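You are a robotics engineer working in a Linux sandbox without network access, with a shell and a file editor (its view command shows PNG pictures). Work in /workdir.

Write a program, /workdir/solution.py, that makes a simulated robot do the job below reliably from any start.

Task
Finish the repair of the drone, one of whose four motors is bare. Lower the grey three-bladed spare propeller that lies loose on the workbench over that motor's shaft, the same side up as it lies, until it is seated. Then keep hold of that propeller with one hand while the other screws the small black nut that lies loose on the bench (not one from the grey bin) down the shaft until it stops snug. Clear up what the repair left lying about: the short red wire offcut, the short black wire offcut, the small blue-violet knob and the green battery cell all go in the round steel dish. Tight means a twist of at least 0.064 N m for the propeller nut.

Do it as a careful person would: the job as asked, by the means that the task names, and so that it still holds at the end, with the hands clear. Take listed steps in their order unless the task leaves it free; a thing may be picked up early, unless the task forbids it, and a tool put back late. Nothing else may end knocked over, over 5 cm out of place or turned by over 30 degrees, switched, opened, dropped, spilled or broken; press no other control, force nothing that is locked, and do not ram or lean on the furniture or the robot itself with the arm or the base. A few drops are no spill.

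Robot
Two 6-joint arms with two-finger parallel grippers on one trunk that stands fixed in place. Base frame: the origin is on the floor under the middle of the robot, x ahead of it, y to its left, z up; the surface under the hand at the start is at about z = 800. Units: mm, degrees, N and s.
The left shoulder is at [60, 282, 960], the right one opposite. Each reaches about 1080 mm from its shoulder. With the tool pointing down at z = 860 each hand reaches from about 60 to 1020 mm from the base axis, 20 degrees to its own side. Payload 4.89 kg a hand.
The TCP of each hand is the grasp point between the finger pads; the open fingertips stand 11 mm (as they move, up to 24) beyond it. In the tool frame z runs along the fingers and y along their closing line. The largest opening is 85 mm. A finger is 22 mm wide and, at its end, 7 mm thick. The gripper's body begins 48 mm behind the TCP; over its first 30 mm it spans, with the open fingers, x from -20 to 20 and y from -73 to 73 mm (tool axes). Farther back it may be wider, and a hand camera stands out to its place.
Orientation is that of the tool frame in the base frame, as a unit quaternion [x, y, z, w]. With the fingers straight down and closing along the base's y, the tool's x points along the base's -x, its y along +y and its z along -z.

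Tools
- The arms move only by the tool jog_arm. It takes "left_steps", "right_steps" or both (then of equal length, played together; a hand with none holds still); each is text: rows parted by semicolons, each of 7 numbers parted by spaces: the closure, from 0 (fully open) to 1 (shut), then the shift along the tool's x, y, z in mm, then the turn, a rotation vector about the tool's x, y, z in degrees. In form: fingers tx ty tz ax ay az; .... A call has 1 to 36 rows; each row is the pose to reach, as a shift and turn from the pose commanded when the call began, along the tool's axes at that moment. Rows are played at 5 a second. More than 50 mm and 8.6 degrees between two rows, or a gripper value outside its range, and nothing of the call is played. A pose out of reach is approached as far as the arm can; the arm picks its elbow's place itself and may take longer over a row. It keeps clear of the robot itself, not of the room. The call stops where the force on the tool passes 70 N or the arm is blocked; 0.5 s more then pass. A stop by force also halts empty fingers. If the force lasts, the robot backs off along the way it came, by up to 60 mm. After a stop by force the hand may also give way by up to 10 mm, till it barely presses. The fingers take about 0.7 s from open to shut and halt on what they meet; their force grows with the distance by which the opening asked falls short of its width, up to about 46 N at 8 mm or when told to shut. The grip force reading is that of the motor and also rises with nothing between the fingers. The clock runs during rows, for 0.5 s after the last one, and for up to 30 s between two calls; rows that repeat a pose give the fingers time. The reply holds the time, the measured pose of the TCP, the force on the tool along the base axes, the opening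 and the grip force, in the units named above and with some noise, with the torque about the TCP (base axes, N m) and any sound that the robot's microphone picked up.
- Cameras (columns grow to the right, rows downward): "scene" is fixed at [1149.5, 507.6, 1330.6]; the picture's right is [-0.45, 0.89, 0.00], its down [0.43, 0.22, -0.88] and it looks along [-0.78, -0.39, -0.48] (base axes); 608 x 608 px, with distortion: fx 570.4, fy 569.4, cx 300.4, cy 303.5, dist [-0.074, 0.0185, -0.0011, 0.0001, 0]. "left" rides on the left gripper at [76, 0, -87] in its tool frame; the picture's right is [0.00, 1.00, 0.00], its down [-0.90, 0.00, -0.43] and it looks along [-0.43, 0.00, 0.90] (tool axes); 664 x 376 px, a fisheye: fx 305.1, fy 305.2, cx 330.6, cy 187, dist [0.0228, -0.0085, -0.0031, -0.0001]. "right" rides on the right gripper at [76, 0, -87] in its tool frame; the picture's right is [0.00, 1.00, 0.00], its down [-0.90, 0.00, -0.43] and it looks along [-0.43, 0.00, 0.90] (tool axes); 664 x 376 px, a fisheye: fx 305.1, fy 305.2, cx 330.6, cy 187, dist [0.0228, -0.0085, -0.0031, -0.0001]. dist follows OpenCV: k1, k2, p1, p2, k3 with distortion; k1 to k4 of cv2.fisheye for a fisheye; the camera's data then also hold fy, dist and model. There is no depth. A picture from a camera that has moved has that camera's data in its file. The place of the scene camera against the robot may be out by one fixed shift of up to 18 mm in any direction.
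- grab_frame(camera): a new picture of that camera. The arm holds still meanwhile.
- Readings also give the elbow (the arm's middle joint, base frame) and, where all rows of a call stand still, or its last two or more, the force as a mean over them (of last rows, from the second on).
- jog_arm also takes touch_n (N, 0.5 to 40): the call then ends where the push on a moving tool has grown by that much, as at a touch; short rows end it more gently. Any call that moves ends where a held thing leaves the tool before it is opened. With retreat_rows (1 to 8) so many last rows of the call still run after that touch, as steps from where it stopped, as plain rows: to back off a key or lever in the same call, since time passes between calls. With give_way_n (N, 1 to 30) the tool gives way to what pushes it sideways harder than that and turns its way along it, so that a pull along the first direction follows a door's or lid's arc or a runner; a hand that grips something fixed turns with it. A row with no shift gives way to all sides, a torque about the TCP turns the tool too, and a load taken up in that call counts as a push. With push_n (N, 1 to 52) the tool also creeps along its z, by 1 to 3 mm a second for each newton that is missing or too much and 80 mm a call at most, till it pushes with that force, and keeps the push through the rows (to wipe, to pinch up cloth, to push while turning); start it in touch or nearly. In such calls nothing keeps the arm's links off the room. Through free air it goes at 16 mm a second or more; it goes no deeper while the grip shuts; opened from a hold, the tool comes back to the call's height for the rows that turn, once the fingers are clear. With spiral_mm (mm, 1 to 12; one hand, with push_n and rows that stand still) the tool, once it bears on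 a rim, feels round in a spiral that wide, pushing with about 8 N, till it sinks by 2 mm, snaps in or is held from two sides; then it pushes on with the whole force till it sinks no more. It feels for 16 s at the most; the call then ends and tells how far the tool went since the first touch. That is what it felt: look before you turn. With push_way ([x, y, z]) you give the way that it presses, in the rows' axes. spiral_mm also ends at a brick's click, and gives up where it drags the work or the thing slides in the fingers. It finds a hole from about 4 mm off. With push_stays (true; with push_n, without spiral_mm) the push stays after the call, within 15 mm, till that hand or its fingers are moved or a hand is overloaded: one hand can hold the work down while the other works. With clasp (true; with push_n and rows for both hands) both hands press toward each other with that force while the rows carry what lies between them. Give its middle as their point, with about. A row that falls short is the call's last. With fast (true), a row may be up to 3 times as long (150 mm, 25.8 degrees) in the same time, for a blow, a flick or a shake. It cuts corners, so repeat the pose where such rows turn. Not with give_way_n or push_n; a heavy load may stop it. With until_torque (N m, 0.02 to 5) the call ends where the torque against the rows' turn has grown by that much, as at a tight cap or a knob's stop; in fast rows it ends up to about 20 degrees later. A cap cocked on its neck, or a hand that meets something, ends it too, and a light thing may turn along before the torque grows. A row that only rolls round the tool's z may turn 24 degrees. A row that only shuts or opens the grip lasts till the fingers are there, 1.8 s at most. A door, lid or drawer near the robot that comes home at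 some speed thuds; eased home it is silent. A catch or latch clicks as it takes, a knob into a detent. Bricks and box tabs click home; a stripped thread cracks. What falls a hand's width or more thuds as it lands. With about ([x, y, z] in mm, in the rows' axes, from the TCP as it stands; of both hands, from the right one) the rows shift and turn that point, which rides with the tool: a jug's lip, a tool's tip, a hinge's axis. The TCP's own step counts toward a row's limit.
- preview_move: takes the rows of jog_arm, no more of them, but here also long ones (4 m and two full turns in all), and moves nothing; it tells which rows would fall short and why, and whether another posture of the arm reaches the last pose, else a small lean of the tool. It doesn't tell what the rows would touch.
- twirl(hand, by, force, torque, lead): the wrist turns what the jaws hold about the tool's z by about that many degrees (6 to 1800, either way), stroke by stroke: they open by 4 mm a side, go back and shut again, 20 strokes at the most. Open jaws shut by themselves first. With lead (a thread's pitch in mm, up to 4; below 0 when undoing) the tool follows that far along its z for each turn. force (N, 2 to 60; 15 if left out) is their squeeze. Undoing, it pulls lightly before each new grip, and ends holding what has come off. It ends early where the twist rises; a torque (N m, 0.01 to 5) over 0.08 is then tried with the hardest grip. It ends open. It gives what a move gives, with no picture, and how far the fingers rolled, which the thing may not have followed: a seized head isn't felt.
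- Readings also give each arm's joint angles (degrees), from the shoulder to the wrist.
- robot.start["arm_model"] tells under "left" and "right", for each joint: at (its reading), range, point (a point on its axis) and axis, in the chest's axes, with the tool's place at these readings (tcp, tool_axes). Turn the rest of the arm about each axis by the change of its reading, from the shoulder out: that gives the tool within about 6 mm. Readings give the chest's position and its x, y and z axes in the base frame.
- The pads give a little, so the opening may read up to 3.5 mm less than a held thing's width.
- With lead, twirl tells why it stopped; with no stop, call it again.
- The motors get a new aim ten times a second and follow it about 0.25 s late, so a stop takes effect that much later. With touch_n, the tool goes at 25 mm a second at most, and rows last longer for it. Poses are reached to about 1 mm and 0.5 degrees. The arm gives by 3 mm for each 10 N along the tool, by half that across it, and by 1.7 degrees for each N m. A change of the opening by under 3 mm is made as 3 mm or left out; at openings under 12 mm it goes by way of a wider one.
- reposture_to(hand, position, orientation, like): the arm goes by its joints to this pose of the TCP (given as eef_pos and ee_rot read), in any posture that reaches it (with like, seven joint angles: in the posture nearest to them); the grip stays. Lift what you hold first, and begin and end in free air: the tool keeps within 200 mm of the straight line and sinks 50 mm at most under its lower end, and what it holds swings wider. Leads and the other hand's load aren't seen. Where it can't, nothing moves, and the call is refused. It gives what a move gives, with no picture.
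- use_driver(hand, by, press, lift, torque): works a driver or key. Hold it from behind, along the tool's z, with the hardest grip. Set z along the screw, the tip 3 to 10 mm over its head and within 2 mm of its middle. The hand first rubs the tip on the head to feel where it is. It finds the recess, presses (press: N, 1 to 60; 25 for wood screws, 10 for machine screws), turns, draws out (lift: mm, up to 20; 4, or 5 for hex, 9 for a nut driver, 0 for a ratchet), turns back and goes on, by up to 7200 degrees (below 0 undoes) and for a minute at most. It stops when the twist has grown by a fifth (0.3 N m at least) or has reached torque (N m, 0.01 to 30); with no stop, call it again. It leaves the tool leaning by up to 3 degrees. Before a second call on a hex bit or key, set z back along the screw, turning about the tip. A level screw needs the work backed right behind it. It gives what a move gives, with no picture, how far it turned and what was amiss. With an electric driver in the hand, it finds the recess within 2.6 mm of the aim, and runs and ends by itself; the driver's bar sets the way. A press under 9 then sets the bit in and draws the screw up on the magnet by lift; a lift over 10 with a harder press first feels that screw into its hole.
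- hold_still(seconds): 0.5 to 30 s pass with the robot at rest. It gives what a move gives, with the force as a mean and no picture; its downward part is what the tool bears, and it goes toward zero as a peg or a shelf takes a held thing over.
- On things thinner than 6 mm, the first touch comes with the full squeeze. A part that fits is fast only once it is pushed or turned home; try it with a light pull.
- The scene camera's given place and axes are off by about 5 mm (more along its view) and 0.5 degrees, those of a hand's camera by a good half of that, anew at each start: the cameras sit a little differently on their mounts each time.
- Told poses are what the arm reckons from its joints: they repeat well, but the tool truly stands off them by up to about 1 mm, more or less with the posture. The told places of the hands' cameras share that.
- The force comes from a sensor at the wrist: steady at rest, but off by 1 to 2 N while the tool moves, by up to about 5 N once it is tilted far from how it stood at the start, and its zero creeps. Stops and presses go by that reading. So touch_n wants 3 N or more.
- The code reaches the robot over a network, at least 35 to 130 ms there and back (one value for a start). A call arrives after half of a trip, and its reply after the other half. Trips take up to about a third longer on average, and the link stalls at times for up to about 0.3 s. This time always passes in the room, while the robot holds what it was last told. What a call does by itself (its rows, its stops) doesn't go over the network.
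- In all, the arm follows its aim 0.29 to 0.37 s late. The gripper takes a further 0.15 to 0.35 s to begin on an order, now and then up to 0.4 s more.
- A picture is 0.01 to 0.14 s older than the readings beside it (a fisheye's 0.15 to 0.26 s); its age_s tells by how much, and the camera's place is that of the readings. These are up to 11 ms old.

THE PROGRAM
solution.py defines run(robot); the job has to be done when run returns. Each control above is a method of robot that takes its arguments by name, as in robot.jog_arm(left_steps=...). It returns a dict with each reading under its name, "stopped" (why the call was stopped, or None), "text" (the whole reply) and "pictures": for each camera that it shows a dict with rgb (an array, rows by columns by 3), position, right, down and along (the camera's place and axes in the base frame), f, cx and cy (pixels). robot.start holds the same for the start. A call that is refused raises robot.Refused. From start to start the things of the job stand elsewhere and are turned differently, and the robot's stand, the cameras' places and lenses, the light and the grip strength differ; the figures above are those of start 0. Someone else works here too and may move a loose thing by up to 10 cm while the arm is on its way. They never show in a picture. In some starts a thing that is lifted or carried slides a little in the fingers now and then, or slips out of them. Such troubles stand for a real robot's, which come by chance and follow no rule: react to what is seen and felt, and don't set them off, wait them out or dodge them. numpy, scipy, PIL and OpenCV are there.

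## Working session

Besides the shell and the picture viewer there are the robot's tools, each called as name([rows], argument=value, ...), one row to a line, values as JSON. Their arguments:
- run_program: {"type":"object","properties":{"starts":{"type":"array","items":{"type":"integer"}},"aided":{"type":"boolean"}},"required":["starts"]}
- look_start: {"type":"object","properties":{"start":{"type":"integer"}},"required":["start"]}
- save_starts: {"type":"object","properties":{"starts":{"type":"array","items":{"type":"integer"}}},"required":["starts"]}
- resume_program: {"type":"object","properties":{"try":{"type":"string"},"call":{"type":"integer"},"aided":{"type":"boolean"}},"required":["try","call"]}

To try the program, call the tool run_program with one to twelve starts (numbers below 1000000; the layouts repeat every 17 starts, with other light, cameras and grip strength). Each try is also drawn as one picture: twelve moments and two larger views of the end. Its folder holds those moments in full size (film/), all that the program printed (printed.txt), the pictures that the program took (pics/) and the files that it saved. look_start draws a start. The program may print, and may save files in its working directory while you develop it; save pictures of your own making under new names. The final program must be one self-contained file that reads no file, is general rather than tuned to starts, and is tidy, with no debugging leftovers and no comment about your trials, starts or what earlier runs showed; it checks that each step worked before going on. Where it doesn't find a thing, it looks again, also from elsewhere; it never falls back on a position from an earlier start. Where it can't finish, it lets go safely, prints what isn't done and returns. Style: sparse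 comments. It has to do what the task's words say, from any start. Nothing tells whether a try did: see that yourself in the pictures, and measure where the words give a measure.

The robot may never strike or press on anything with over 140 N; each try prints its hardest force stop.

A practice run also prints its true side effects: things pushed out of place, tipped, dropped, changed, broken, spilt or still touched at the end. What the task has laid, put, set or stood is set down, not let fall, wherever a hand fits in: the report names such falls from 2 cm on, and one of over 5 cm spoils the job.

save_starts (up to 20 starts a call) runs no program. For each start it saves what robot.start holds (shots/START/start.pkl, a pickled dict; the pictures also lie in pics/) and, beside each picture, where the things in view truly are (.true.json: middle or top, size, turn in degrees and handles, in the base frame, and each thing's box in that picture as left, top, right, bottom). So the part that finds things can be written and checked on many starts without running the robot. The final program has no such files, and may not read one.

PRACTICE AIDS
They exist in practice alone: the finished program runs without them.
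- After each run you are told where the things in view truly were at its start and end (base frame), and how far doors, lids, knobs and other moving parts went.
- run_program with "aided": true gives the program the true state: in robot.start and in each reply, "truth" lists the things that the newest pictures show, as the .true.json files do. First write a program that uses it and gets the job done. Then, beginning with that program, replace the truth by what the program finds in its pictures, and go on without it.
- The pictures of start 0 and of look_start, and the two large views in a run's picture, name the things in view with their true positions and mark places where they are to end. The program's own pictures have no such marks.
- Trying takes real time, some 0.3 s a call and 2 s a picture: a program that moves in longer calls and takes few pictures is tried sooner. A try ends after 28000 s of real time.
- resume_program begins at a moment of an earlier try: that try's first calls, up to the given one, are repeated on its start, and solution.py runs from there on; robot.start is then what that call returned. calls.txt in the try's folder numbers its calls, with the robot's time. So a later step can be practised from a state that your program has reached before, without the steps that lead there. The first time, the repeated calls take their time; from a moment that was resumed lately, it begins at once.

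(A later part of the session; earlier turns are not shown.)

```bash
cd /workdir; cp -r src /tmp/src_run052; cp solution.py /tmp/final_052.py; ls runs/052_start517/pics | grep png | sed -n 22,44p | tr '\n' ' '; echo; awk '$2>395 && $2<560' runs/052_start517/calls.txt | grep -v preview | awk '{printf "%s:%s:%s ",$1,$2,substr($4,1,4)}'; echo; echo; awk '$2>170 && $2<330' runs/052_start522/calls.txt | grep -v preview | awk '{printf "%s:%s:%s ",$1,$2,substr($4,1,4)}'; ls runs/052_start522/pics | grep png | sed -n 14,40p | tr '\n' ' '
```

```text
110_left.png 113_left.png 117_left.png 120_left.png 125_left.png 129_left.png 147_left.png 173_right.png 176_right.png 181_right.png 184_right.png 187_right.png 191_right.png 197_right.png 210_right.png 214_right.png 217_right.png 220_right.png 223_right.png 226_right.png 229_right.png 232_right.png 235_right.png 
137:395.6:jog_ 138:397.1:jog_ 139:399.1:jog_ 140:401.8:jog_ 141:405.1:jog_ 142:407.2:jog_ 144:410.5:jog_ 145:410.6:grab 147:413.3:jog_ 148:413.4:grab 150:416.0:jog_ 151:418.1:jog_ 152:418.1:grab 154:422.2:jog_ 155:422.2:grab 157:425.3:jog_ 158:425.4:grab 160:428.3:jog_ 161:430.4:jog_ 162:430.5:grab 164:434.4:jog_ 165:436.0:jog_ 166:438.1:jog_ 167:438.2:grab 168:441.3:jog_ 169:442.6:jog_ 170:445.0:jog_ 171:447.3:jog_ 172:449.3:jog_ 175:454.7:jog_ 176:456.6:jog_ 177:458.3:jog_ 179:460.6:jog_ 180:460.7:grab 182:463.6:jog_ 183:463.7:grab 185:466.7:jog_ 186:466.7:grab 188:470.3:jog_ 189:470.3:grab 191:472.7:jog_ 192:472.7:grab 194:475.2:jog_ 195:475.3:grab 197:477.4:jog_ 198:477.5:grab 200:479.7:jog_ 201:479.8:grab 203:481.7:jog_ 204:481.7:grab 206:484.6:jog_ 207:484.7:grab 209:487.6:jog_ 210:489.7:jog_ 211:489.8:grab 213:494.0:jog_ 214:496.0:jog_ 215:496.1:grab 216:499.3:jog_ 217:501.1:jog_ 219:502.9:jog_ 220:503.0:grab 222:505.9:jog_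 223:506.0:grab 225:509.0:jog_ 226:509.1:grab 228:512.1:jog_ 229:512.2:grab 231:515.1:jog_ 232:517.2:jog_ 233:517.2:grab 235:521.2:jog_ 236:523.3:jog_ 237:523.4:grab 238:526.8:jog_ 239:528.6:jog_ 241:530.4:jog_ 242:530.5:grab 244:533.5:jog_ 245:533.6:grab 247:536.5:jog_ 248:536.6:grab 250:540.1:jog_ 251:540.2:grab 253:542.5:jog_ 254:542.6:grab 256:545.1:jog_ 257:545.3:grab 259:547.2:jog_ 260:547.3:grab 262:549.4:jog_ 263:549.4:grab 265:551.7:jog_ 266:551.8:grab 268:554.3:jog_ 269:554.3:grab 271:556.5:jog_ 272:556.5:grab 274:559.4:jog_ 275:559.5:grab 

91:171.9:jog_ 92:172.0:grab 94:175.2:jog_ 95:175.3:grab 97:178.3:jog_ 98:180.4:jog_ 99:180.5:grab 101:183.9:jog_ 102:186.0:jog_ 103:186.1:grab 104:189.2:jog_ 105:190.4:jog_ 106:191.5:jog_ 107:193.0:jog_ 108:194.9:jog_ 109:196.9:jog_ 111:198.9:jog_ 112:200.5:jog_ 113:201.8:jog_ 114:203.5:jog_ 115:205.0:jog_ 116:207.2:jog_ 117:208.7:jog_ 118:210.2:jog_ 120:212.4:jog_ 121:214.1:jog_ 122:214.1:grab 124:217.2:jog_ 125:217.3:grab 127:220.3:jog_ 128:222.4:jog_ 129:222.5:grab 131:227.3:jog_ 132:229.4:jog_ 133:229.5:grab 134:232.6:jog_ 135:233.8:jog_ 136:235.3:jog_ 137:237.0:jog_ 138:239.1:jog_ 141:244.2:jog_ 142:245.9:jog_ 143:247.7:jog_ 144:249.0:jog_ 145:253.3:jog_ 146:255.5:jog_ 147:257.8:jog_ 148:259.5:jog_ 149:260.8:jog_ 150:262.8:jog_ 151:264.7:jog_ 152:266.4:jog_ 153:268.7:jog_ 154:270.3:jog_ 155:271.8:jog_ 157:273.4:jog_ 158:275.2:jog_ 159:275.3:grab 161:278.7:jog_ 162:278.8:grab 164:281.8:jog_ 165:283.9:jog_ 166:284.0:grab 168:289.0:jog_ 169:291.1:jog_ 170:291.2:grab 171:294.3:jog_ 172:295.6:jog_ 173:297.1:jog_ 174:298.9:jog_ 175:301.0:jog_ 177:304.2:jog_ 178:306.7:jog_ 179:308.9:jog_ 180:311.4:jog_ 181:313.5:jog_ 182:315.2:jog_ 183:317.4:jog_ 184:318.5:jog_ 185:318.6:grab 186:320.3:jog_ 187:321.4:jog_ 188:324.6:jog_ 189:326.6:jog_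 190:327.7:jog_ 191:328.8:jog_ 038_left.png 044_left.png 050_left.png 055_left.png 059_left.png 064_left.png 069_left.png 083_left.png 105_left.png 109_left.png 112_left.png 116_left.png 120_left.png 125_left.png 146_left.png 150_left.png 154_left.png 159_left.png 188_left.png 191_left.png 196_left.png 200_left.png 217_left.png 239_right.png 242_right.png 246_right.png 249_right.png 
```

```bash
cd /workdir && ls && wc -l src/*.py solution.py && cmp solution.py /tmp/final_052.py && echo same && cat src/build.sh
```

```text
dev
pics
runs
shots
solution.py
src
start0
v
    74 src/a_head.py
   274 src/b_see.py
   227 src/c_move.py
   722 src/d_job.py
    70 src/z_dev.py
  1297 solution.py
  2664 total
same
cd /workdir
if [ "$1" = final ]; then cat src/a_head.py src/b_see.py src/c_move.py src/d_job.py > solution.py
else cat src/a_head.py src/b_see.py src/c_move.py src/d_job.py src/z_dev.py $1 > solution.py; fi
python3 -c "import solution" && rm -rf __pycache__
```

```bash
cd /workdir && cat src/a_head.py src/c_move.py
```

```text
"""Fits the spare propeller and its nut to the drone, then clears the leftovers into the dish."""
import itertools
from collections import namedtuple
from contextlib import suppress
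from functools import cached_property

import cv2
import numpy as np
from scipy import ndimage, optimize
from scipy.spatial.transform import Rotation

BENCH = 800.0
UP = np.array([0.0, 0.0, 1.0])
MOTOR_TOP = BENCH + 67.5
SHAFT_TOP = BENCH + 84.5
HUB_HEIGHT = 8.0
DISH_RIM = BENCH + 30.0
DISH_RADIUS = 64.0
DISH_FLOOR = BENCH + 14.0
FLOOR_RADIUS = 53.7
TALLEST = BENCH + 90.0
NUT_OUTLINE = ((5.0, -3.5), (5.0, -2.6), (4.4, 1.5), (3.5, 3.5))

# alone: the least share of bare bench round the thing.
Kind = namedtuple('Kind', 'colour height length thickness alone')
KINDS = {
    'nut': Kind('dark', 2.0, (7, 16), (5.5, 13), 0.6),
    'red wire': Kind('red', 2.3, (32, 50), (3, 8.5), 0.6),
    'black wire': Kind('dark', 2.3, (32, 50), (3, 8.5), 0.6),
    'knob': Kind('violet', 9.0, (15, 36), (14, 27), 0.35),
    'cell': Kind('green', 9.0, (54, 82), (13, 27), 0.25),
}
Sighting = namedtuple('Sighting', 'place angle score')


class Trouble(Exception):
    """A step cannot go on."""


class Slipped(Trouble):
    """The hand has lost what it held."""


class OutOfReach(Trouble):
    """The arm cannot take a pose."""


def heading(degrees):
    a = np.radians(degrees)
    return np.stack([np.cos(a), np.sin(a), np.zeros_like(a)], -1)


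def bearing(vector):
    return float(np.degrees(np.arctan2(vector[1], vector[0])))


def wrap(degrees, period=360.0):
    return (degrees + period / 2) % period - period / 2


def at_height(place, z):
    return np.array([place[0], place[1], z], float)


def apart(a, b):
    return float(np.hypot(a[0] - b[0], a[1] - b[1]))


def pointing_down(yaw=0.0, lean=0.0):
    """Tool axes, fingers down; lean tips the wrist away from the camera's side."""
    turn = Rotation.from_euler('z', yaw, degrees=True).as_matrix()
    tip = Rotation.from_euler('y', lean, degrees=True).as_matrix()
    return turn @ np.diag([-1.0, 1.0, -1.0]) @ tip



# ---------------------------------------------------------------- moving

SHOULDERS = {'left': np.array([60.0, 282.0, 960.0]), 'right': np.array([60.0, -282.0, 960.0])}
CRUISE = BENCH + 160
TWIST_LIMIT = 150


def finger_reach(opening):
    return float(np.interp(opening, [0, 13, 25, 40, 60, 85], [24.5, 24.7, 24.3, 23.1, 19.2, 11.0]))


def hand_points(opening):
    """Points on the outside of the gripper and its camera, in the tool frame."""
    tip, pad, knuckle = finger_reach(opening), opening / 2, 63 + opening / 8
    points = [(x, y, z) for x, z in ((70, -92), (90, -81), (101, -104), (-55, -80)) for y in (-15, 15)]
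    points += [(-50, y, z) for y in (-30, 30) for z in (-130, -180, -230)]
    for z in (tip, 12, 0, -10, -18, -35, -52, -68, -85):
        wide = np.interp(-z, [10, 18, 68], [pad + 8, pad + 32, knuckle])
        thick = np.interp(-z, [10, 18, 35], [11, 14, 19])
        across = np.linspace(pad, wide, 2 if z > -18 else 4)
        points += [(x, side * y, z) for x in (-thick, 0, thick) for side in (-1, 1) for y in across]
    return np.array(points, float)


def drawn_back(place, axes, lift):
    """The place so much higher, back along the fingers unless they lie nearly level."""
    return place + lift * (axes[:, 2] / axes[2, 2] if axes[2, 2] < -0.55 else UP)


def cruising(place, axes):
    return drawn_back(place, axes, max(CRUISE - place[2], 0))


class Hand:
    def __init__(self, robot, side, readings):
        self.robot, self.side, self.readings = robot, side, readings
        self.mount = np.zeros(6)
        self.calibrated = False
        self.overviews = []
        self.width = 85.0
        self.held_width = None
        self.taken_at = None
        self.snapped = False

    @property
    def place(self):
        return np.array(self.readings[self.side + '_eef_pos'], float)

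    @property
    def axes(self):
        return Rotation.from_quat(self.readings[self.side + '_ee_rot']).as_matrix()

    @property
    def opening(self):
        return float(self.readings[self.side + '_opening'])

    @property
    def force(self):
        return np.array(self.readings[self.side + '_force'], float)

    @property
    def lean(self):
        return float(np.degrees(np.arcsin(self.axes[2, 0])))

    def facing(self, place):
        return bearing(place - SHOULDERS[self.side])

    def twist(self, place, axes):
        """How far the wrist is rolled from the middle of its range."""
        return wrap(bearing(axes[:, 1]) - 90 - self.facing(place))

    def look(self):
        return View(self.robot.grab_frame(camera=self.side)['pictures'][self.side], self.mount)

    def use(self, tool, **arguments):
        reply = tool(**arguments)
        self.readings.update(reply)
        self.snapped |= any(line.startswith('heard') and 'snap' in line for line in reply['text'].splitlines())
        return reply['stopped']

    def steps(self, poses):
        """Poses in the base frame as this hand's rows."""
        place, axes = self.place, self.axes
        rows, last = [], np.zeros(3)
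        for p, a in poses:
            turn = Rotation.from_matrix(axes.T @ a).as_rotvec(degrees=True)
            if np.linalg.norm(turn - last) > 180:
                turn *= 1 - 360 / np.linalg.norm(turn)
            rows.append(' '.join(f'{value:.3f}' for value in (1 - self.width / 85, *(axes.T @ (p - place)), *turn)))
            last = turn
        return {self.side + '_steps': ';'.join(rows)}

    def play(self, poses, **options):
        """Runs through poses; tells why the call was stopped, if it was."""
        stopped = self.use(self.robot.jog_arm, **self.steps(poses), **options)
        if self.held_width is not None and self.opening < max(0.4 * self.held_width, self.width + 1):
            self.held_width = None
            raise Slipped('it slipped out of the fingers')
        return stopped

    def route(self, start, goal, pace=45, turn=8):
        """Poses on the straight way between two poses, rolling the way that the wrist can."""
        yaws = [self.facing(place) + self.twist(place, axes) for place, axes in (start, goal)]
        leans = [Rotation.from_euler('z', -yaw, degrees=True) * Rotation.from_matrix(axes)
                 for yaw, (_, axes) in zip(yaws, (start, goal))]
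        way, swing = goal[0] - start[0], yaws[1] - yaws[0]
        tip = (leans[1] * leans[0].inv()).as_rotvec(degrees=True)
        count = int(np.ceil(max(np.linalg.norm(way) / pace, np.linalg.norm([swing, *tip]) / turn, 1)))
        return [(start[0] + share * way,
                 (Rotation.from_euler('z', yaws[0] + share * swing, degrees=True)
                  * Rotation.from_rotvec(share * tip, degrees=True) * leans[0]).as_matrix())
                for share in np.arange(1, count + 1) / count]

    def reach(self, place, axes=None, pace=45, **options):
        """Goes straight to a pose, until a stop; tells why it stopped, if it did."""
        goal = place, self.axes if axes is None else axes
        turn, most, rest = (18, 9, 2) if options.get('fast') else (8, 20, 1)
        while True:
            poses = self.route((self.place, self.axes), goal, pace, turn)
            if len(poses) <= most:
                return self.play(poses + poses[-1:] * rest, **options)
            stopped = self.play(poses[:most], **options)
            if stopped:
                return stopped
            if np.linalg.norm(self.place - poses[most - 1][0]) > 15:
                raise OutOfReach('the arm cannot follow')

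    def go(self, place, axes=None, pace=45, **options):
        for _ in range(2):
            stopped = self.reach(place, axes, pace, **options)
            if np.linalg.norm(self.place - place) < (3 if stopped else 12):
                return
            if stopped:
                raise Trouble(f'the {self.side} hand did not get there ({stopped})')
        raise OutOfReach('the hand cannot get there')

    def nudge(self, shift, rows=3, **options):
        return self.play([(self.place + shift, self.axes)] * rows, **options)

    def press(self, force, rows, **options):
        return self.nudge(0, rows, push_n=force, push_way=(self.axes.T @ -UP).tolist(), **options)

    def settle(self, place, point=(0, 0, 0)):
        """Brings a point of the tool as near to a place as the arm's finest step allows."""
        for _ in range(5):
            error = place - self.place - self.axes @ point
            if np.abs(error).max() < 0.6:
                return
            if self.nudge(error * (np.abs(error) >= 0.6), rows=2, touch_n=8):
                raise Trouble('something is in the way')

    def rise(self):
        if self.place[2] < CRUISE - 5:
            self.go(cruising(self.place, self.axes), pace=25)

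    def travel(self, place, axes):
        """Goes over everything on the bench, and comes down along the fingers."""
        self.rise()
        if self.held_width is None:
            self.go(cruising(place, axes), axes, pace=65, fast=True)
        else:
            self.go(cruising(place, axes), axes, pace=35)
        if place[2] < CRUISE - 1:
            self.go(place, axes, pace=15)

    def can_follow(self, stops):
        starts = [(self.place, self.axes), *stops]
        poses = [pose for start, goal in zip(starts, stops) for pose in self.route(start, goal, 80, 25)]
        return 'fall short' not in self.robot.preview_move(**self.steps(poses))['text']

    def can_travel(self, place, axes):
        return self.can_follow([(cruising(self.place, self.axes), self.axes), (cruising(place, axes), axes),
                                (place, axes)])

    def park(self):
        self.travel(np.array([400.0, np.copysign(450, SHOULDERS[self.side][1]), BENCH + 260]), pointing_down())

    def open(self, width):
        self.width, self.held_width = width, None
        self.nudge(0, rows=2)

    def grasp(self, least, most, width, pressing):
        self.width = width
        if pressing:
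            self.press(8, rows=3)
        else:
            self.nudge(0)
        if not least < self.opening < most:
            self.open(self.opening + 14)
            raise Trouble('the fingers did not close on it')
        self.held_width, self.taken_at = self.opening, (self.place, self.axes)

    def set_down(self, place, axes):
        """Lowers what is held until it is at the place or touches, and lets go."""
        self.reach(place + 6 * UP, axes, pace=5, touch_n=7)
        if self.place[2] < place[2] + 9:
            self.reach(place, axes, pace=1.5, touch_n=5)
        if self.place[2] > place[2] + 14:
            raise Trouble('something is in the way')
        self.open(self.opening + 8)

    def back_off(self):
        """Puts back what is carried, lets go of anything else and gets clear."""
        if self.held_width is not None:
            place, axes = self.taken_at
            if self.place[2] > place[2] + 20:
                self.travel(place - 40 * axes[:, 2], axes)
            self.set_down(place + 0.5 * UP, axes)
        elif self.opening > self.width + 2:
            self.open(min(self.opening + 14, 85))
        self.rise()

    def calibrate(self, marks):
        """Fits the camera's mount so that all marks, (view, place), stand on one upright line."""
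        pixels = [view.pixel(place) for view, place in marks]

        def misfit(x):
            errors = [View(view.picture, x[:6]).pixel(at_height(x[6:], place[2])) - uv
                      for (view, place), uv in zip(marks, pixels)]
            return np.concatenate([np.ravel(errors) / 0.4, x[:3] / 2.0, x[3:6] / 0.25])

        start = np.r_[self.mount, np.mean([place[:2] for _, place in marks], 0)]
        fit = optimize.least_squares(misfit, start, loss='soft_l1', f_scale=2.0)
        self.mount, self.calibrated = fit.x[:6], True
        return fit.x[6:]
```

```bash
cd /workdir && sed -n 1,380p src/d_job.py
```

```text
# ---------------------------------------------------------------- the job

OVERVIEWS = {'left': [(400, 340, 290), (580, 290, 240), (450, 110, 240), (730, 60, 220)],
             'right': [(710, -170, 250), (560, -130, 260), (370, -170, 260)]}
LOOKOUTS = {'left': list(itertools.product((250, 420, 590, 760), (-130, 120, 370))),
            'right': list(itertools.product((250, 420, 590, 760), (-380, -130, 120)))}
THREAD_PITCH = 0.8
THREAD_TURNS = 6
TIGHT = 0.12
SMALL_LOAD = [(x, 0, 24) for x in (-35, -20, 20, 35)]

# Turns of the hand against a thing, each with its cost.
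ANY_WAY = dict.fromkeys(range(0, 360, 15), 0)
ACROSS = {turn + skew: 6 * abs(skew) for turn in (0, 180) for skew in (0, -15, 15)}
ONE_WAY = {turn: 5 * abs(turn) for turn in range(-180, 180, 15)}
# The openings to come with and to ask for, those that mean a hold, the fingertips' height, and the ways to try.
Grip = namedtuple('Grip', 'width shut least most tips turns leans shifts', defaults=(None,) * 3)
WIRE_GRIP = Grip(22, 0, 2.5, 9, 0.0, ACROSS, (0, -15, 15, -30, 30), (-13, 13))
GRIPS = {
    'nut': Grip(20, 0, 7, 11, 1.5, ANY_WAY, (0, 45), (0,)),
    'nut on its side': Grip(20, 5, 6.3, 11, 1.5, ONE_WAY, (0, 45), (-4,)),
    'nut on its head': Grip(20, 6, 7.3, 11, 1.5, ANY_WAY, (0, 45), (0,)),
    'hub': Grip(26, 0, 11, 15, 1.5),
    'blade': Grip(28, 12, 4, 22, 0.7, {0: 0, 180: 0}, (0, -30, 30), (38,)),
    'red wire': WIRE_GRIP,
    'black wire': WIRE_GRIP,
    'knob': Grip(36, 0, 11, 24, 3.0, ANY_WAY, (0, -20, 20), (0,)),
    'cell': Grip(33, 0, 14, 21, 3.0, ACROSS, (0, -20, 20), (0,)),
}
# Where each leftover goes: x and y from the dish's middle, and the way it is to lie.
SLOTS = {'red wire': (-7, 22, 90), 'black wire': (-7, -22, 90), 'knob': (-29, 0, 0), 'cell': (22, 0, 90)}


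def along_blades(rotor, radii, sides=(0,)):
    """Points at these distances along each blade and beside it."""
    return np.array([rotor.place + radius * heading(rotor.angle + turn) + side * heading(rotor.angle + turn + 90)
                     for turn in (0, 120, 240) for radius in radii for side in sides])


def distance_to_line(points, start, end):
    way = end - start
    share = np.clip((points - start) @ way / (way @ way + 1e-9), 0, 1)
    return np.linalg.norm(points - start - share[..., None] * way, axis=-1)


def corner_at(point, yaw, lean, opening):
    """The pose that has the lowest part of the fingertips at a point."""
    axes = pointing_down(yaw, lean)
    return point + 11 * np.sign(lean) * axes[:, 0] - finger_reach(opening) * axes[:, 2], axes


def hub_grip(hub, blade):
    """The tool leans so that its fingers' corners fit between the blades' roots."""
    return corner_at(at_height(hub, BENCH + GRIPS['hub'].tips) + heading(blade - 14), blade + 166, 30, 13)


def blade_grip(shaft, blade):
    """From the blade's tip, a finger on either edge of it, rolled to its pitch."""
    out = heading(blade)
    normal = np.sin(np.radians(20)) * heading(blade + 90) + np.cos(np.radians(20)) * UP
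    sin, cos = np.sin(np.radians(50)), np.cos(np.radians(50))
    x, z = cos * out - sin * normal, -sin * out - cos * normal
    return at_height(shaft, MOTOR_TOP + 6.7) + 56 * out + 11 * x - 12 * z, np.array([x, np.cross(z, x), z]).T


class Job:
    def __init__(self, robot):
        self.robot = robot
        readings = dict(robot.start)
        self.left, self.right = Hand(robot, 'left', readings), Hand(robot, 'right', readings)
        self.last_seen = {}
        self.lifted = set()
        self.rotors = {}
        self.motor_views = []
        self.nut_turns = 0.0
        self.shaft = self.rotor = self.dish = self.propeller_home = None

    # ------------------------------------------------------------ finding

    @property
    def overviews(self):
        return self.left.overviews + self.right.overviews

    def survey(self):
        self.right.park()
        for hand in (self.left, self.right):
            hand.overviews = []
            for x, y, height in OVERVIEWS[hand.side]:
                hand.travel(np.array([x, y, BENCH + height], float), pointing_down())
                hand.overviews.append(hand.look())
            hand.park()
        views = self.right.overviews[:2]
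        self.rotors['neighbour'] = find_rotor(views, views[0].centre + [50, 0, 0], 170, MOTOR_TOP + 6)

    def candidates(self, views, name):
        """What may be the named thing in these views, the likeliest first."""
        if name in KINDS:
            found = [thing for view in views for thing in view.things(name)]
        else:
            found = [spot(view, name, view.centre, 0.65 * view.half, 0.75) for view in views]
        found = [thing for thing in found if thing and self.workable(name, thing.place)]
        found.sort(key=lambda thing: apart(thing.place, self.shaft) if name == 'nut' else -thing.score)
        return [thing.place for thing in found]

    def workable(self, name, place):
        if name in SLOTS and apart(place, self.dish) < DISH_RADIUS:
            return False
        return 200 < place[0] < 900 and abs(place[1]) < (560 if name == 'propeller' else 480)

    def guesses(self, hand, name):
        """Places to look at: where it last was, what the overviews show, then a search of the bench."""
        if name in self.last_seen:
            yield self.last_seen[name]
        yield from self.candidates(self.overviews if name in KINDS else hand.overviews, name)[:5]
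        middle = self.last_seen.get(name, hand.place)
        for x, y in [middle[:2], *sorted(LOOKOUTS[hand.side], key=lambda lookout: apart(lookout, middle))]:
            with suppress(OutOfReach):
                view = self.view_of(hand, np.array([x, y, BENCH]), height=BENCH + 230)
                yield from self.candidates([view], name)[:2]

    def view_of(self, hand, place, twist=0, back=0, height=CRUISE):
        """Looks at a place with the wrist rolled by twist, or by less where the arm cannot."""
        hand.width = 85.0
        for share in (1, 0.7, 0.4, 0):
            yaw = hand.facing(place) + share * twist
            pose = at_height(place - back * heading(yaw), height), pointing_down(yaw)
            if hand.can_travel(*pose):
                hand.travel(*pose)
                return hand.look()
        raise OutOfReach('the hand cannot get there')

    def locate(self, hand, name):
        """Finds a thing and looks at it from all round; gives it with the views."""
        tried = []
        for guess in self.guesses(hand, name):
            visits = sum(apart(guess, place) < 25 for place in tried)
            if visits >= 2:
                continue
            tried.append(guess)
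            with suppress(OutOfReach):
                views = [self.view_of(hand, guess, 60 * visits)]
                first = spot(views[0], name, guess, 120)
                if first and self.workable(name, first.place):
                    marks = self.look_round(hand, name, first.place, views)
                    if len(marks) >= 2:
                        return self.agreed(hand, name, marks), [View(view.picture, hand.mount) for view in views]
        raise Trouble('it is nowhere to be seen')

    def look_round(self, hand, name, place, views):
        within = 10 if hand.calibrated and name != 'propeller' else 28
        wanted = 2 if hand.calibrated else 3
        marks = [(views[0], spot(views[0], name, place, 8))]
        for twist in (120, -120, -60, 60):
            if len(views) >= 3 and sum(thing is not None for _, thing in marks) >= wanted:
                break
            views.append(self.view_of(hand, place, twist, 45))
            marks.append((views[-1], spot(views[-1], name, place, within)))
        return [(view, thing) for view, thing in marks if thing]

    def agreed(self, hand, name, marks):
        places = np.array([thing.place for _, thing in marks])
        if name == 'propeller':
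            places = np.array([find_hub(view, at_height(thing.place, BENCH + HUB_HEIGHT), 5).place
                               for view, thing in marks])
        place = places.mean(0)
        if name in ('motor', 'red wire', 'black wire') and not hand.calibrated and len(marks) >= 3:
            place[:2] = hand.calibrate([(view, thing.place) for view, thing in marks])
        period = 120 if name == 'propeller' else 180
        turns = sum(np.exp(2j * np.pi * thing.angle / period) for _, thing in marks)
        self.last_seen[name] = place
        return Sighting(place, np.angle(turns) * period / (2 * np.pi), len(marks))

    # ------------------------------------------------------------ keeping clear

    def crowding(self, points, views):
        """A cost for points that come near anything; the last axis but one is summed over."""
        room = np.max([points[..., 2] - TALLEST, *(view.room(points) for view in views)], 0)
        from_above = np.max([room, *(view.room(points) for view in self.overviews)], 0)
        room = np.where(points[..., 2] > BENCH + 30, from_above, room)
        known = np.full(room.shape, 50.0)
        if self.dish is not None:
            section = np.stack([np.linalg.norm(points[..., :2] - self.dish[:2], axis=-1), points[..., 2]], -1)
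            room[section[..., 0] < DISH_RADIUS + 15] = 50
            known = distance_to_line(section, np.array([FLOOR_RADIUS, DISH_FLOOR]), np.array([DISH_RADIUS, DISH_RIM]))
        for rotor in self.rotors.values():
            for tip in along_blades(rotor, [84]):
                known = np.minimum(known, distance_to_line(points, rotor.place, tip) - 10)
        known = np.minimum(known, self.off_motor(points))
        return (np.clip(6 - room, 0, 12) ** 2 + 5 * np.clip(7 - known, 0, None) ** 2).sum(-1)

    def off_motor(self, points):
        """Distance to the repaired motor and the leg under it."""
        if self.shaft is None:
            return np.full(points.shape[:-1], 50.0)
        return distance_to_line(points, at_height(self.shaft, BENCH), at_height(self.shaft, MOTOR_TOP - 2)) - 22

    def roomiest(self, hand, options, width, views):
        """The best of (place, axes, cost) for coming down along the fingers."""
        shape = hand_points(width)
        shape = np.concatenate([shape, shape[shape[:, 2] < -17] - [0, 0, 25]])
        options = [(place, axes, cost) for place, axes, cost in options
                   if abs(hand.twist(place, axes)) <= TWIST_LIMIT and self.off_motor(place + shape @ axes.T).min() > 0]
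        if options:
            costs = self.crowding(np.array([place + shape @ axes.T for place, axes, _ in options]), views)
            for k in np.argsort(costs + [option[2] for option in options]):
                if hand.can_travel(*options[k][:2]):
                    return options[k][:2]
        raise OutOfReach('the hand cannot get there')

    def carry(self, hand, place, axes, views, load):
        """Takes a load, given as points of the tool, to over a pose: low and over bare bench where it can."""
        shape, ways = np.concatenate([hand_points(hand.opening), load]), []
        for lift, detour in [*itertools.product((0, 25), range(-240, 241, 40)), (65, 0)]:
            start = drawn_back(hand.place, hand.axes, lift), hand.axes
            goal = drawn_back(place, axes, max(start[0][2] - place[2], 35)), axes
            direct = hand.route(start, goal, 10)
            halfway, half_turned = direct[len(direct) // 2]
            halfway = halfway + detour * heading(bearing(goal[0] - start[0]) + 90), half_turned
            poses = hand.route(start, halfway, 10) + hand.route(halfway, goal, 10)
            cost = self.crowding(np.array([p + shape @ a.T for p, a in poses]), views).max()
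            ways.append((cost + 5 * lift + abs(detour) / 4, [start] * (lift > 0) + [halfway] * (detour != 0) + [goal]))
        ways.sort(key=lambda way: way[0])
        for pose in next((stops for _, stops in ways if hand.can_follow(stops)), ways[0][1]):
            hand.go(*pose, pace=25)

    def open_spot(self, near, radius):
        """A place by a point, on its far side from the right arm, with so much bare bench round it."""
        spots = [at_height(near + [x, y, 0], BENCH) for x in range(-160, 21, 20) for y in range(0, 181, 20)]
        spots = np.array(sorted(spots, key=lambda place: apart(place, near)))
        room = np.max([view.room(spots) for view in self.overviews + self.motor_views], 0)
        return spots[np.argmax(np.minimum(room, radius))]

    # ------------------------------------------------------------ picking up

    def grips(self, hand, thing, grip):
        """Ways to take a small thing. A bent wire is taken by one of its straight halves."""
        for (turn, cost), lean, shift in itertools.product(grip.turns.items(), grip.leans, grip.shifts):
            yaw = thing.angle + turn
            aim = at_height(thing.place, BENCH + grip.tips) + shift * heading(thing.angle)
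            beyond = np.sign(lean) * np.interp(abs(lean), [30, 45], [4, 0])
            place, axes = corner_at(aim + beyond * heading(yaw), yaw, lean, grip.least)
            yield place, axes, cost + 3 * abs(lean) + abs(hand.twist(place, axes)) / 10

    def close_on(self, hand, place, axes, grip):
        """Comes down to a pose and takes hold; for the flattest things the fingertips rest on the bench."""
        hand.go(place - 8 * axes[:, 2], axes, pace=5, touch_n=8)
        hand.go(place + 3.5 * UP, axes, pace=3, touch_n=8)
        hand.settle(place + 3.5 * UP)
        if grip.tips:
            hand.go(at_height(hand.place, place[2]), pace=1.5, touch_n=6)
        elif hand.reach(place - 4 * UP, pace=1, touch_n=4) and hand.place[2] > place[2] + 1.4:
            hand.reach(place - 3 * UP, pace=1, touch_n=4)
        hand.grasp(grip.least, grip.most, grip.shut, pressing=not grip.tips)

    def take(self, hand, name, thing, views, grip):
        """Picks a small thing off the bench."""
        place, axes = self.roomiest(hand, self.grips(hand, thing, grip), grip.width, views)
        hand.width = grip.width
        hand.travel(place - 50 * axes[:, 2], axes)
        view = hand.look()
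        now = spot(view, name, thing.place, 120)
        if apart(now.place, thing.place) > 8 if now else view.room(thing.place[None])[0] > 15:
            self.last_seen[name] = (now or thing).place
            raise Trouble('it has been moved')
        self.close_on(hand, place, axes, grip)
        self.lifted.add(name)
        hand.go(drawn_back(place, axes, 45), axes, pace=8)

    # ------------------------------------------------------------ the propeller

    def find_shaft(self):
        motor, views = self.locate(self.left, 'motor')
        views += [self.view_of(self.left, motor.place, twist, 0, BENCH + 125) for twist in (-90, 0, 90)]
        marks = []
        for view in views:
            spokes = spot(view, 'motor', motor.place, 6)
            if spokes:
                top = find_shaft_top(view, spokes.place, 3)
                marks += [(view, spokes.place)] + [(view, top.place)] * (top.score > 0.25)
        if len(marks) < 5:
            raise Trouble('the bare motor is not clear to see')
        self.shaft = at_height(self.left.calibrate(marks), SHAFT_TOP)
        self.motor_views = [View(view.picture, self.left.mount) for view in views]

    def hub_pose(self, propeller, views):
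        options = [hub_grip(propeller.place, propeller.angle + turn) for turn in (0, 120, 240)]
        options = [(place, axes, abs(wrap(bearing(axes[:, 1]) - 210)) / 10) for place, axes in options]
        return self.roomiest(self.left, options, GRIPS['hub'].width, views)

    def held_blades(self, propeller):
        place, axes = self.left.taken_at
        return (along_blades(propeller, (28, 56, 84)) - 6 * UP - place) @ axes

    def lies_free(self, propeller, views):
        """Whether the propeller lies on bare bench, away from the motor."""
        beside = along_blades(propeller, range(40, 91, 5), (-19, 19)) - HUB_HEIGHT * UP
        return apart(propeller.place, self.shaft) > 120 and np.max([view.room(beside) for view in views], 0).min() > 0

    def hub_in_reach(self, propeller, views):
        with suppress(OutOfReach):
            self.hub_pose(propeller, views)
            return apart(propeller.place, self.shaft) > 56
        return False

    def draw_out(self, propeller, views):
        """Slides a propeller some way out from under the motor, by a light pinch on one blade."""
        hand, grip = self.left, GRIPS['blade']
        away = bearing(propeller.place - self.shaft)
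        blade = propeller._replace(angle=away + wrap(propeller.angle - away, 120))
        place, axes = self.roomiest(hand, self.grips(hand, blade, grip), grip.width, views + self.motor_views)
        hand.width = grip.width
        hand.travel(place - 30 * axes[:, 2], axes)
        self.close_on(hand, place, axes, grip)
        hand.held_width = None
        hand.reach(hand.place + 35 * heading(blade.angle), pace=4, touch_n=6)
        hand.open(grip.width)

    def bring_back(self, propeller, views):
        """Takes the held propeller out from among things, and lays it flat where it was at first."""
        hand, views, blades = self.left, views + self.motor_views, self.held_blades(propeller)
        place, axes = hand.taken_at
        points = place + np.concatenate([hand_points(hand.opening), blades]) @ axes.T
        ways = heading(bearing(propeller.place - self.shaft) + np.arange(-60, 61, 15.0))
        ways = [(15 * UP, 15 * UP + away, 35 * UP + away)
                for away in ways * max(130 - apart(propeller.place, self.shaft), 0)]
        for shift in ways[np.argmin(self.crowding(points + np.array(ways)[:, :, None], views).sum(1))]:
            hand.go(place + shift, axes, pace=5, touch_n=6)
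        turn = Rotation.from_euler('z', hand.facing(self.propeller_home) - hand.facing(place), degrees=True).as_matrix()
        place, axes = self.propeller_home + turn @ (place - propeller.place), turn @ axes
        self.carry(hand, place, axes, views, blades)
        hand.set_down(place + UP, axes)
        self.last_seen['propeller'] = self.propeller_home

    def take_hub(self, propeller, views):
        hand = self.left
        place, axes = self.hub_pose(propeller, views)
        hand.width = GRIPS['hub'].width
        hand.travel(place - 50 * axes[:, 2], axes)
        hub = find_hub(hand.look(), propeller.place, 6)
        if hub.score < 0.25 or apart(hub.place, propeller.place) > 2.5:
            raise Trouble('it has been moved')
        self.close_on(hand, place, axes, GRIPS['hub'])
        self.lifted.add('propeller')

    def take_propeller(self):
        """Gives its sighting, the views of it and where the top of its hub is in the tool frame."""
        hand = self.left
        for _ in range(5):
            propeller, views = self.locate(hand, 'propeller')
            if 'propeller' not in self.lifted:
                self.propeller_home = propeller.place
            elif not self.hub_in_reach(propeller, views):
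                self.draw_out(propeller, views)
                continue
            self.take_hub(propeller, views)
            if apart(propeller.place, self.propeller_home) < 20 or self.lies_free(propeller, views):
                hub = hand.axes.T @ (propeller.place - hand.place) * [1, 0, 1]
                hand.go(hand.place + 35 * UP, pace=6)
                return propeller, views, hub
            self.bring_back(propeller, views)
        raise Trouble('it does not come free')

    def beside_shaft(self, axes):
        return self.shaft - 66 * heading(bearing(axes[:, 0]) + 65) + (HUB_HEIGHT + 10) * UP

    def aim_hub(self, hub, axes):
        """Holds the hub beside the shaft and measures both in one picture."""
        hand = self.left
        hand.go(self.beside_shaft(axes) - axes @ hub, axes, pace=15)
        view = hand.look()
        seen = find_hub(view, hand.place + hand.axes @ hub, 7, faint=10)
        motor = spot(view, 'motor', self.shaft, 10)
        if seen.score < 0.2:
            raise Trouble('the hub has shifted in the fingers')
        if not motor:
            self.shaft = None
            raise Trouble('the motor is not where it was')
        self.shaft = at_height(motor.place, SHAFT_TOP)
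```

```bash
cd /workdir && sed -n 380,722p src/d_job.py
```

```text
        self.shaft = at_height(motor.place, SHAFT_TOP)
        return hand.axes.T @ (seen.place - hand.place) + [0.4, 0, 0]

    def lower_onto_shaft(self, foot, axes, depth, least):
        """Lowers a held bore, whose foot is a point of the tool, over the shaft; gives how far it sank, or 0."""
        hand = self.left

        def sunk():
            return SHAFT_TOP - (hand.place + hand.axes @ foot)[2]

        hand.go(self.shaft + 7 * UP - axes @ foot, axes, pace=10)
        hand.settle(self.shaft + 3 * UP, foot)
        rest = hand.force[2]
        hand.reach(hand.place - (depth - sunk()) * UP, pace=1, touch_n=6)
        for feel in ({}, {'spiral_mm': 3}):
            if sunk() < least:
                hand.press(8, rows=6, **feel)
        bore = at_height(hand.place + hand.axes @ foot, SHAFT_TOP)
        if sunk() < least or apart(bore, self.shaft) > 3.5:
            hand.nudge(6 * UP)
            caught = hand.force[2] < rest - 4
            if not caught:
                hand.go(hand.place + (sunk() + 10) * UP, pace=5)
                return 0
            hand.nudge(-4 * UP)
        self.shaft = bore
        return max(sunk(), least)

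    def press_until_snap(self, rest, most):
        hand = self.left
        for _ in range(12):
            if hand.snapped or hand.force[2] - rest > most:
                break
            hand.nudge(-2.6 * UP, rows=2)
        hand.nudge(0.45 * max(hand.force[2] - rest, 0) * UP)

    def press_hub(self):
        """Pushes the hub home with the fingertips on either side of the shaft."""
        hand = self.left
        axes = pointing_down(hand.facing(self.shaft))
        hand.width = 8.0
        hand.travel(self.shaft + (finger_reach(8) + 7) * UP, axes)
        hand.settle(self.shaft + (finger_reach(8) + 3) * UP)
        rest = hand.force[2]
        hand.reach(hand.place - 14 * UP, pace=1.5, touch_n=6)
        self.press_until_snap(rest, 48)
        hand.rise()

    def put_on_propeller(self):
        hand = self.left
        propeller, views, hub = self.take_propeller()
        before_motor = self.shaft + 120 * heading(bearing(-self.shaft))
        place, axes = hub_grip(before_motor, bearing(SHOULDERS['right'] - self.shaft) + 120)
        self.carry(hand, place, axes, views + self.motor_views, self.held_blades(propeller))
        hand.go(at_height(hand.place, (self.beside_shaft(axes) - axes @ hub)[2]), axes, pace=15)
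        rest, hand.snapped = hand.force[2], False
        for _ in range(3):
            hub = self.aim_hub(hub, axes)
            if self.lower_onto_shaft(hub - HUB_HEIGHT * axes.T @ UP, axes, 16, 5):
                break
        else:
            raise Trouble('the hub does not go over the shaft')
        hand.held_width = None
        self.press_until_snap(rest, 28)
        hand.open(GRIPS['hub'].width)
        hand.go(hand.place + 40 * UP, pace=10)

    def mounted_propeller(self):
        """Looks for the propeller on the motor, and follows the drone if that has been shifted."""
        place = self.shaft
        with suppress(OutOfReach):
            for _ in range(2):
                views = [self.view_of(self.left, place, twist) for twist in (90, 0)]
                rotor = find_rotor(views, place, 8, MOTOR_TOP + 5.5, 1.0)
                tops = [find_shaft_top(view, rotor.place, 3) for view in views]
                tops = [top.place for top in tops if top.score > 0.33]
                if rotor.score > 0.25 and (tops or apart(rotor.place, self.shaft) < 5):
                    self.shaft, self.rotors['spare'] = at_height(np.mean(tops or [rotor.place], 0), SHAFT_TOP), rotor
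                    return rotor
                place = find_rotor(views, place, 90, MOTOR_TOP + 5.5).place
        return None

    def fit_propeller(self):
        if self.shaft is None:
            self.find_shaft()
        if 'propeller' not in self.lifted or not self.mounted_propeller():
            self.put_on_propeller()
        if not self.left.snapped:
            self.press_hub()
        self.rotor = self.mounted_propeller()
        if not self.rotor:
            raise Trouble('the propeller is not on the motor')
        if not self.left.snapped:
            print('The propeller is on the shaft, but was not heard to snap home.')

    # ------------------------------------------------------------ the nut

    def hold_propeller(self):
        hand = self.right
        towards = bearing(SHOULDERS['right'] - self.shaft)
        place, axes = blade_grip(self.shaft, towards + wrap(self.rotor.angle - towards, 120))
        self.rotor = None
        hand.width = 40
        hand.travel(place - 40 * axes[:, 2], axes)
        hand.go(place, axes, pace=5, touch_n=8)
        hand.width = 11
        hand.nudge(0, rows=4)
        self.check_hold()

    def check_hold(self):
        if self.right.opening < 12.5:
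            raise Trouble('the blade is not between the fingers')

    def let_go_of_propeller(self):
        hand = self.right
        if hand.place[2] < CRUISE - 5:
            hand.open(40)
        hand.park()

    def aim_nut(self, depth, axes):
        """Holds the nut over the shaft and measures both in one picture; gives the nut's foot in the tool."""
        hand = self.left
        hand.travel(at_height(self.shaft, BENCH + 150), axes)
        view = hand.look()
        top = find_shaft_top(view, self.shaft, 20)
        if top.score < 0.36:
            top = find_shaft_top(view, self.shaft, 2.5)
        if top.score < 0.22:
            raise Trouble('the shaft is not where it was')
        self.shaft = top.place
        self.check_nut()
        offset, clearness = nut_in_fingers(view, hand.place, hand.axes, depth - 3.5)
        if clearness > 0.15 and abs(offset) > 5:
            raise Trouble('the nut has shifted in the fingers')
        return np.array([offset if clearness > 0.15 else 0.0, 0.0, depth])

    def move_nut(self, lean):
        """Lets the held nut down on open bench; by a steeper lean than it was taken with, it tips over."""
        hand = self.left
        spots = [np.array([x, y, BENCH + 1]) for x in range(360, 561, 40) for y in range(20, 421, 40)]
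        options = [(*corner_at(point, hand.facing(point) + twist, lean, 9), 0)
                   for point in spots for twist in (-90, 90)]
        place, axes = self.roomiest(hand, options, 60, self.overviews)
        self.carry(hand, place, axes, self.motor_views, SMALL_LOAD)
        hand.set_down(place, axes)
        self.last_seen['nut'] = place + finger_reach(9) * axes[:, 2]
        hand.rise()

    def take_nut(self):
        """Picks the nut up from straight above. One that has fallen awkwardly is first stood on its flange."""
        hand = self.left
        for _ in range(8):
            nut, views = self.locate(hand, 'nut')
            top = nut_top(views, nut.place) if 'nut' in self.lifted else UP
            grip = GRIPS['nut' if top[2] > 0.5 else 'nut on its side' if top[2] > -0.5 else 'nut on its head']
            self.take(hand, 'nut', nut._replace(angle=bearing(-top)), views, grip)
            if hand.lean > 20:
                self.move_nut(hand.lean)
            elif top[2] > 0.5:
                self.check_nut()
                return views
            else:
                self.move_nut(60)
        raise Trouble('it will not stand on its flange')

    def check_nut(self):
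        if self.left.opening < GRIPS['nut'].least:
            raise Trouble('the nut has shifted in the fingers')

    def put_on_nut(self, axes):
        hand = self.left
        views = self.take_nut()
        depth, self.nut_turns = hand.taken_at[0][2] - BENCH, 0.0
        aside = self.open_spot(self.shaft + [-150, 160, 0], 40)
        self.carry(hand, aside + depth * UP, axes, views + self.motor_views, SMALL_LOAD)
        self.hold_propeller()
        for _ in range(3):
            sunk = self.lower_onto_shaft(self.aim_nut(depth, axes), axes, 8.5, 2.6)
            if sunk > 7:
                hand.rise()
                self.let_go_of_propeller()
                self.move_nut(60)
                raise Trouble('it was upside down and passed the thread')
            if sunk:
                return
        raise Trouble('the nut does not go over the shaft')

    def nut_level(self, turns):
        """The TCP's place for gripping the nut after so many turns."""
        to_go = THREAD_PITCH * np.clip(THREAD_TURNS - turns, 0, THREAD_TURNS)
        return at_height(self.shaft, MOTOR_TOP + HUB_HEIGHT + to_go + GRIPS['nut'].tips + finger_reach(9))

    def nut_is_on_shaft(self, axes):
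        hand = self.left
        hand.width = 20
        hand.travel(self.shaft + (finger_reach(9) + 6) * UP, axes)
        hand.go(self.nut_level(THREAD_TURNS - 1), axes, pace=2, touch_n=6)
        hand.open(0)
        width = hand.opening
        hand.open(16)
        return 6.5 < width < 10.5

    def turn_nut(self, degrees):
        """Tells how the nut came to a stop, if it did."""
        hand = self.left
        self.check_hold()
        stopped = hand.use(self.robot.twirl, hand='left', by=degrees, force=20, torque=TIGHT,
                           lead=float(np.copysign(THREAD_PITCH, degrees)))
        self.nut_turns += np.copysign(hand.readings['fingers rolled'], degrees) / 360
        if stopped and 'twist' not in stopped:
            raise Trouble(stopped)
        return stopped

    def screw_down(self):
        hand, eased = self.left, False
        hand.open(16)
        for _ in range(6):
            hand.settle(self.nut_level(self.nut_turns))
            stopped = self.turn_nut(1080)
            if stopped:
                if eased or self.nut_turns > THREAD_TURNS - 1.5:
                    print(f'The nut is down after {self.nut_turns:.1f} turns; {stopped} ({TIGHT} N m).')
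                    return
                self.turn_nut(-270)
                eased = True
        raise Trouble('the nut does not get tight')

    def fit_nut(self):
        axes = pointing_down(bearing(SHOULDERS['right'] - self.shaft) + 95)
        self.rotor = self.rotor or self.mounted_propeller()
        if not self.rotor:
            raise Trouble('the propeller is not on the motor')
        if 'nut' in self.lifted and self.nut_is_on_shaft(axes):
            self.hold_propeller()
        else:
            self.put_on_nut(axes)
        self.screw_down()
        self.left.rise()
        self.let_go_of_propeller()

    # ------------------------------------------------------------ clearing up

    def placings(self, name, middle):
        """Poses of the loaded right hand that put the thing's middle near its slot in the dish."""
        hand = self.right
        x, y, direction = SLOTS[name]
        for share, turn, skew in itertools.product((1, 0.8, 0.5), (0, 180), (0, -15, 15, -45, 45, 90)):
            axes = pointing_down(direction + turn + skew, hand.lean)
            place = at_height(self.dish + [share * x, share * y, 0], DISH_FLOOR + KINDS[name].height) - axes @ middle
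            roll = abs(hand.twist(place, axes) - hand.twist(hand.place, hand.axes))
            yield place, axes, 300 * (1 - share) + 3 * abs(skew) + roll / 20

    def follow_dish(self, view):
        """Tells whether the dish still stands where it did, and keeps track of it."""
        dish = find_dish(view, self.dish, 110)
        stayed = apart(dish.place, self.dish) < 5
        if dish.score < (0.2 if stayed else 0.36):
            self.dish = None
            raise Trouble('the dish is not where it was')
        if not stayed:
            self.dish = self.last_seen['dish'] = dish.place
        return stayed

    def lies_in_dish(self, name):
        kind = KINDS[name]
        for twist in (0, 120):
            view = self.view_of(self.right, self.dish, twist)
            self.follow_dish(view)
            x, y = square(view.half + 1e-6, view.step)
            middle = view.slide(at_height(self.dish, DISH_FLOOR + kind.height), BENCH) - view.centre
            mask = view.colours[kind.colour]
            if kind.colour == 'dark':
                light = view.tint.mean(2)
                mask = mask & (light < 0.65 * cv2.morphologyEx(light, cv2.MORPH_CLOSE, disc(5 / view.step)))
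            mask = mask & (np.hypot(x - middle[0], y - middle[1]) < FLOOR_RADIUS)
            if patches(mask, 0.6 * kind.length[0] * kind.thickness[0] / view.step ** 2).any():
                return True
        return False

    def clear_away(self, name):
        hand = self.right
        if self.dish is None:
            self.dish = self.locate(hand, 'dish')[0].place
        if name in self.lifted and self.lies_in_dish(name):
            return
        thing, views = self.locate(hand, name)
        self.take(hand, name, thing, views, GRIPS[name])
        middle = hand.taken_at[1].T @ (thing.place - hand.taken_at[0]) * [1, 0, 1]
        for _ in range(3):
            place, axes = self.roomiest(hand, self.placings(name, middle), hand.opening + 8, views)
            self.carry(hand, place, axes, views, SMALL_LOAD)
            views.append(hand.look())
            if self.follow_dish(views[-1]):
                break
        else:
            raise Trouble('the dish is not clear to see')
        hand.set_down(place, axes)
        if not self.lies_in_dish(name):
            raise Trouble('it is not in the dish')

    # ------------------------------------------------------------ the whole

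    def attempt(self, title, step, name=None, tries=10):
        for _ in range(tries):
            try:
                step()
                return True
            except (Trouble, self.robot.Refused) as trouble:
                print(f'{title}: {trouble}')
                if isinstance(trouble, Slipped):
                    self.last_seen[name] = (self.right if name in SLOTS else self.left).place
                self.get_clear(name)
        print(f'NOT DONE: {title}')
        return False

    def get_clear(self, name):
        for _ in range(3):
            try:
                if name == 'nut':
                    if self.left.held_width is None:
                        self.left.back_off()
                    self.left.rise()
                    self.let_go_of_propeller()
                self.left.back_off()
                self.right.back_off()
                return
            except (Trouble, self.robot.Refused) as trouble:
                print(f'getting clear: {trouble}')

    def run(self):
        self.attempt('look over the bench', self.survey)
        if self.attempt('fit the propeller', self.fit_propeller, 'propeller'):
            self.attempt('screw down the nut', self.fit_nut, 'nut')
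        else:
            print('NOT DONE: screw down the nut')
        self.attempt('move the left hand away', self.left.park)
        for name in SLOTS:
            self.attempt(f'put the {name} in the dish', lambda: self.clear_away(name), name)
        self.attempt('move the right hand away', self.right.park)


def run(robot):
    Job(robot).run()
```

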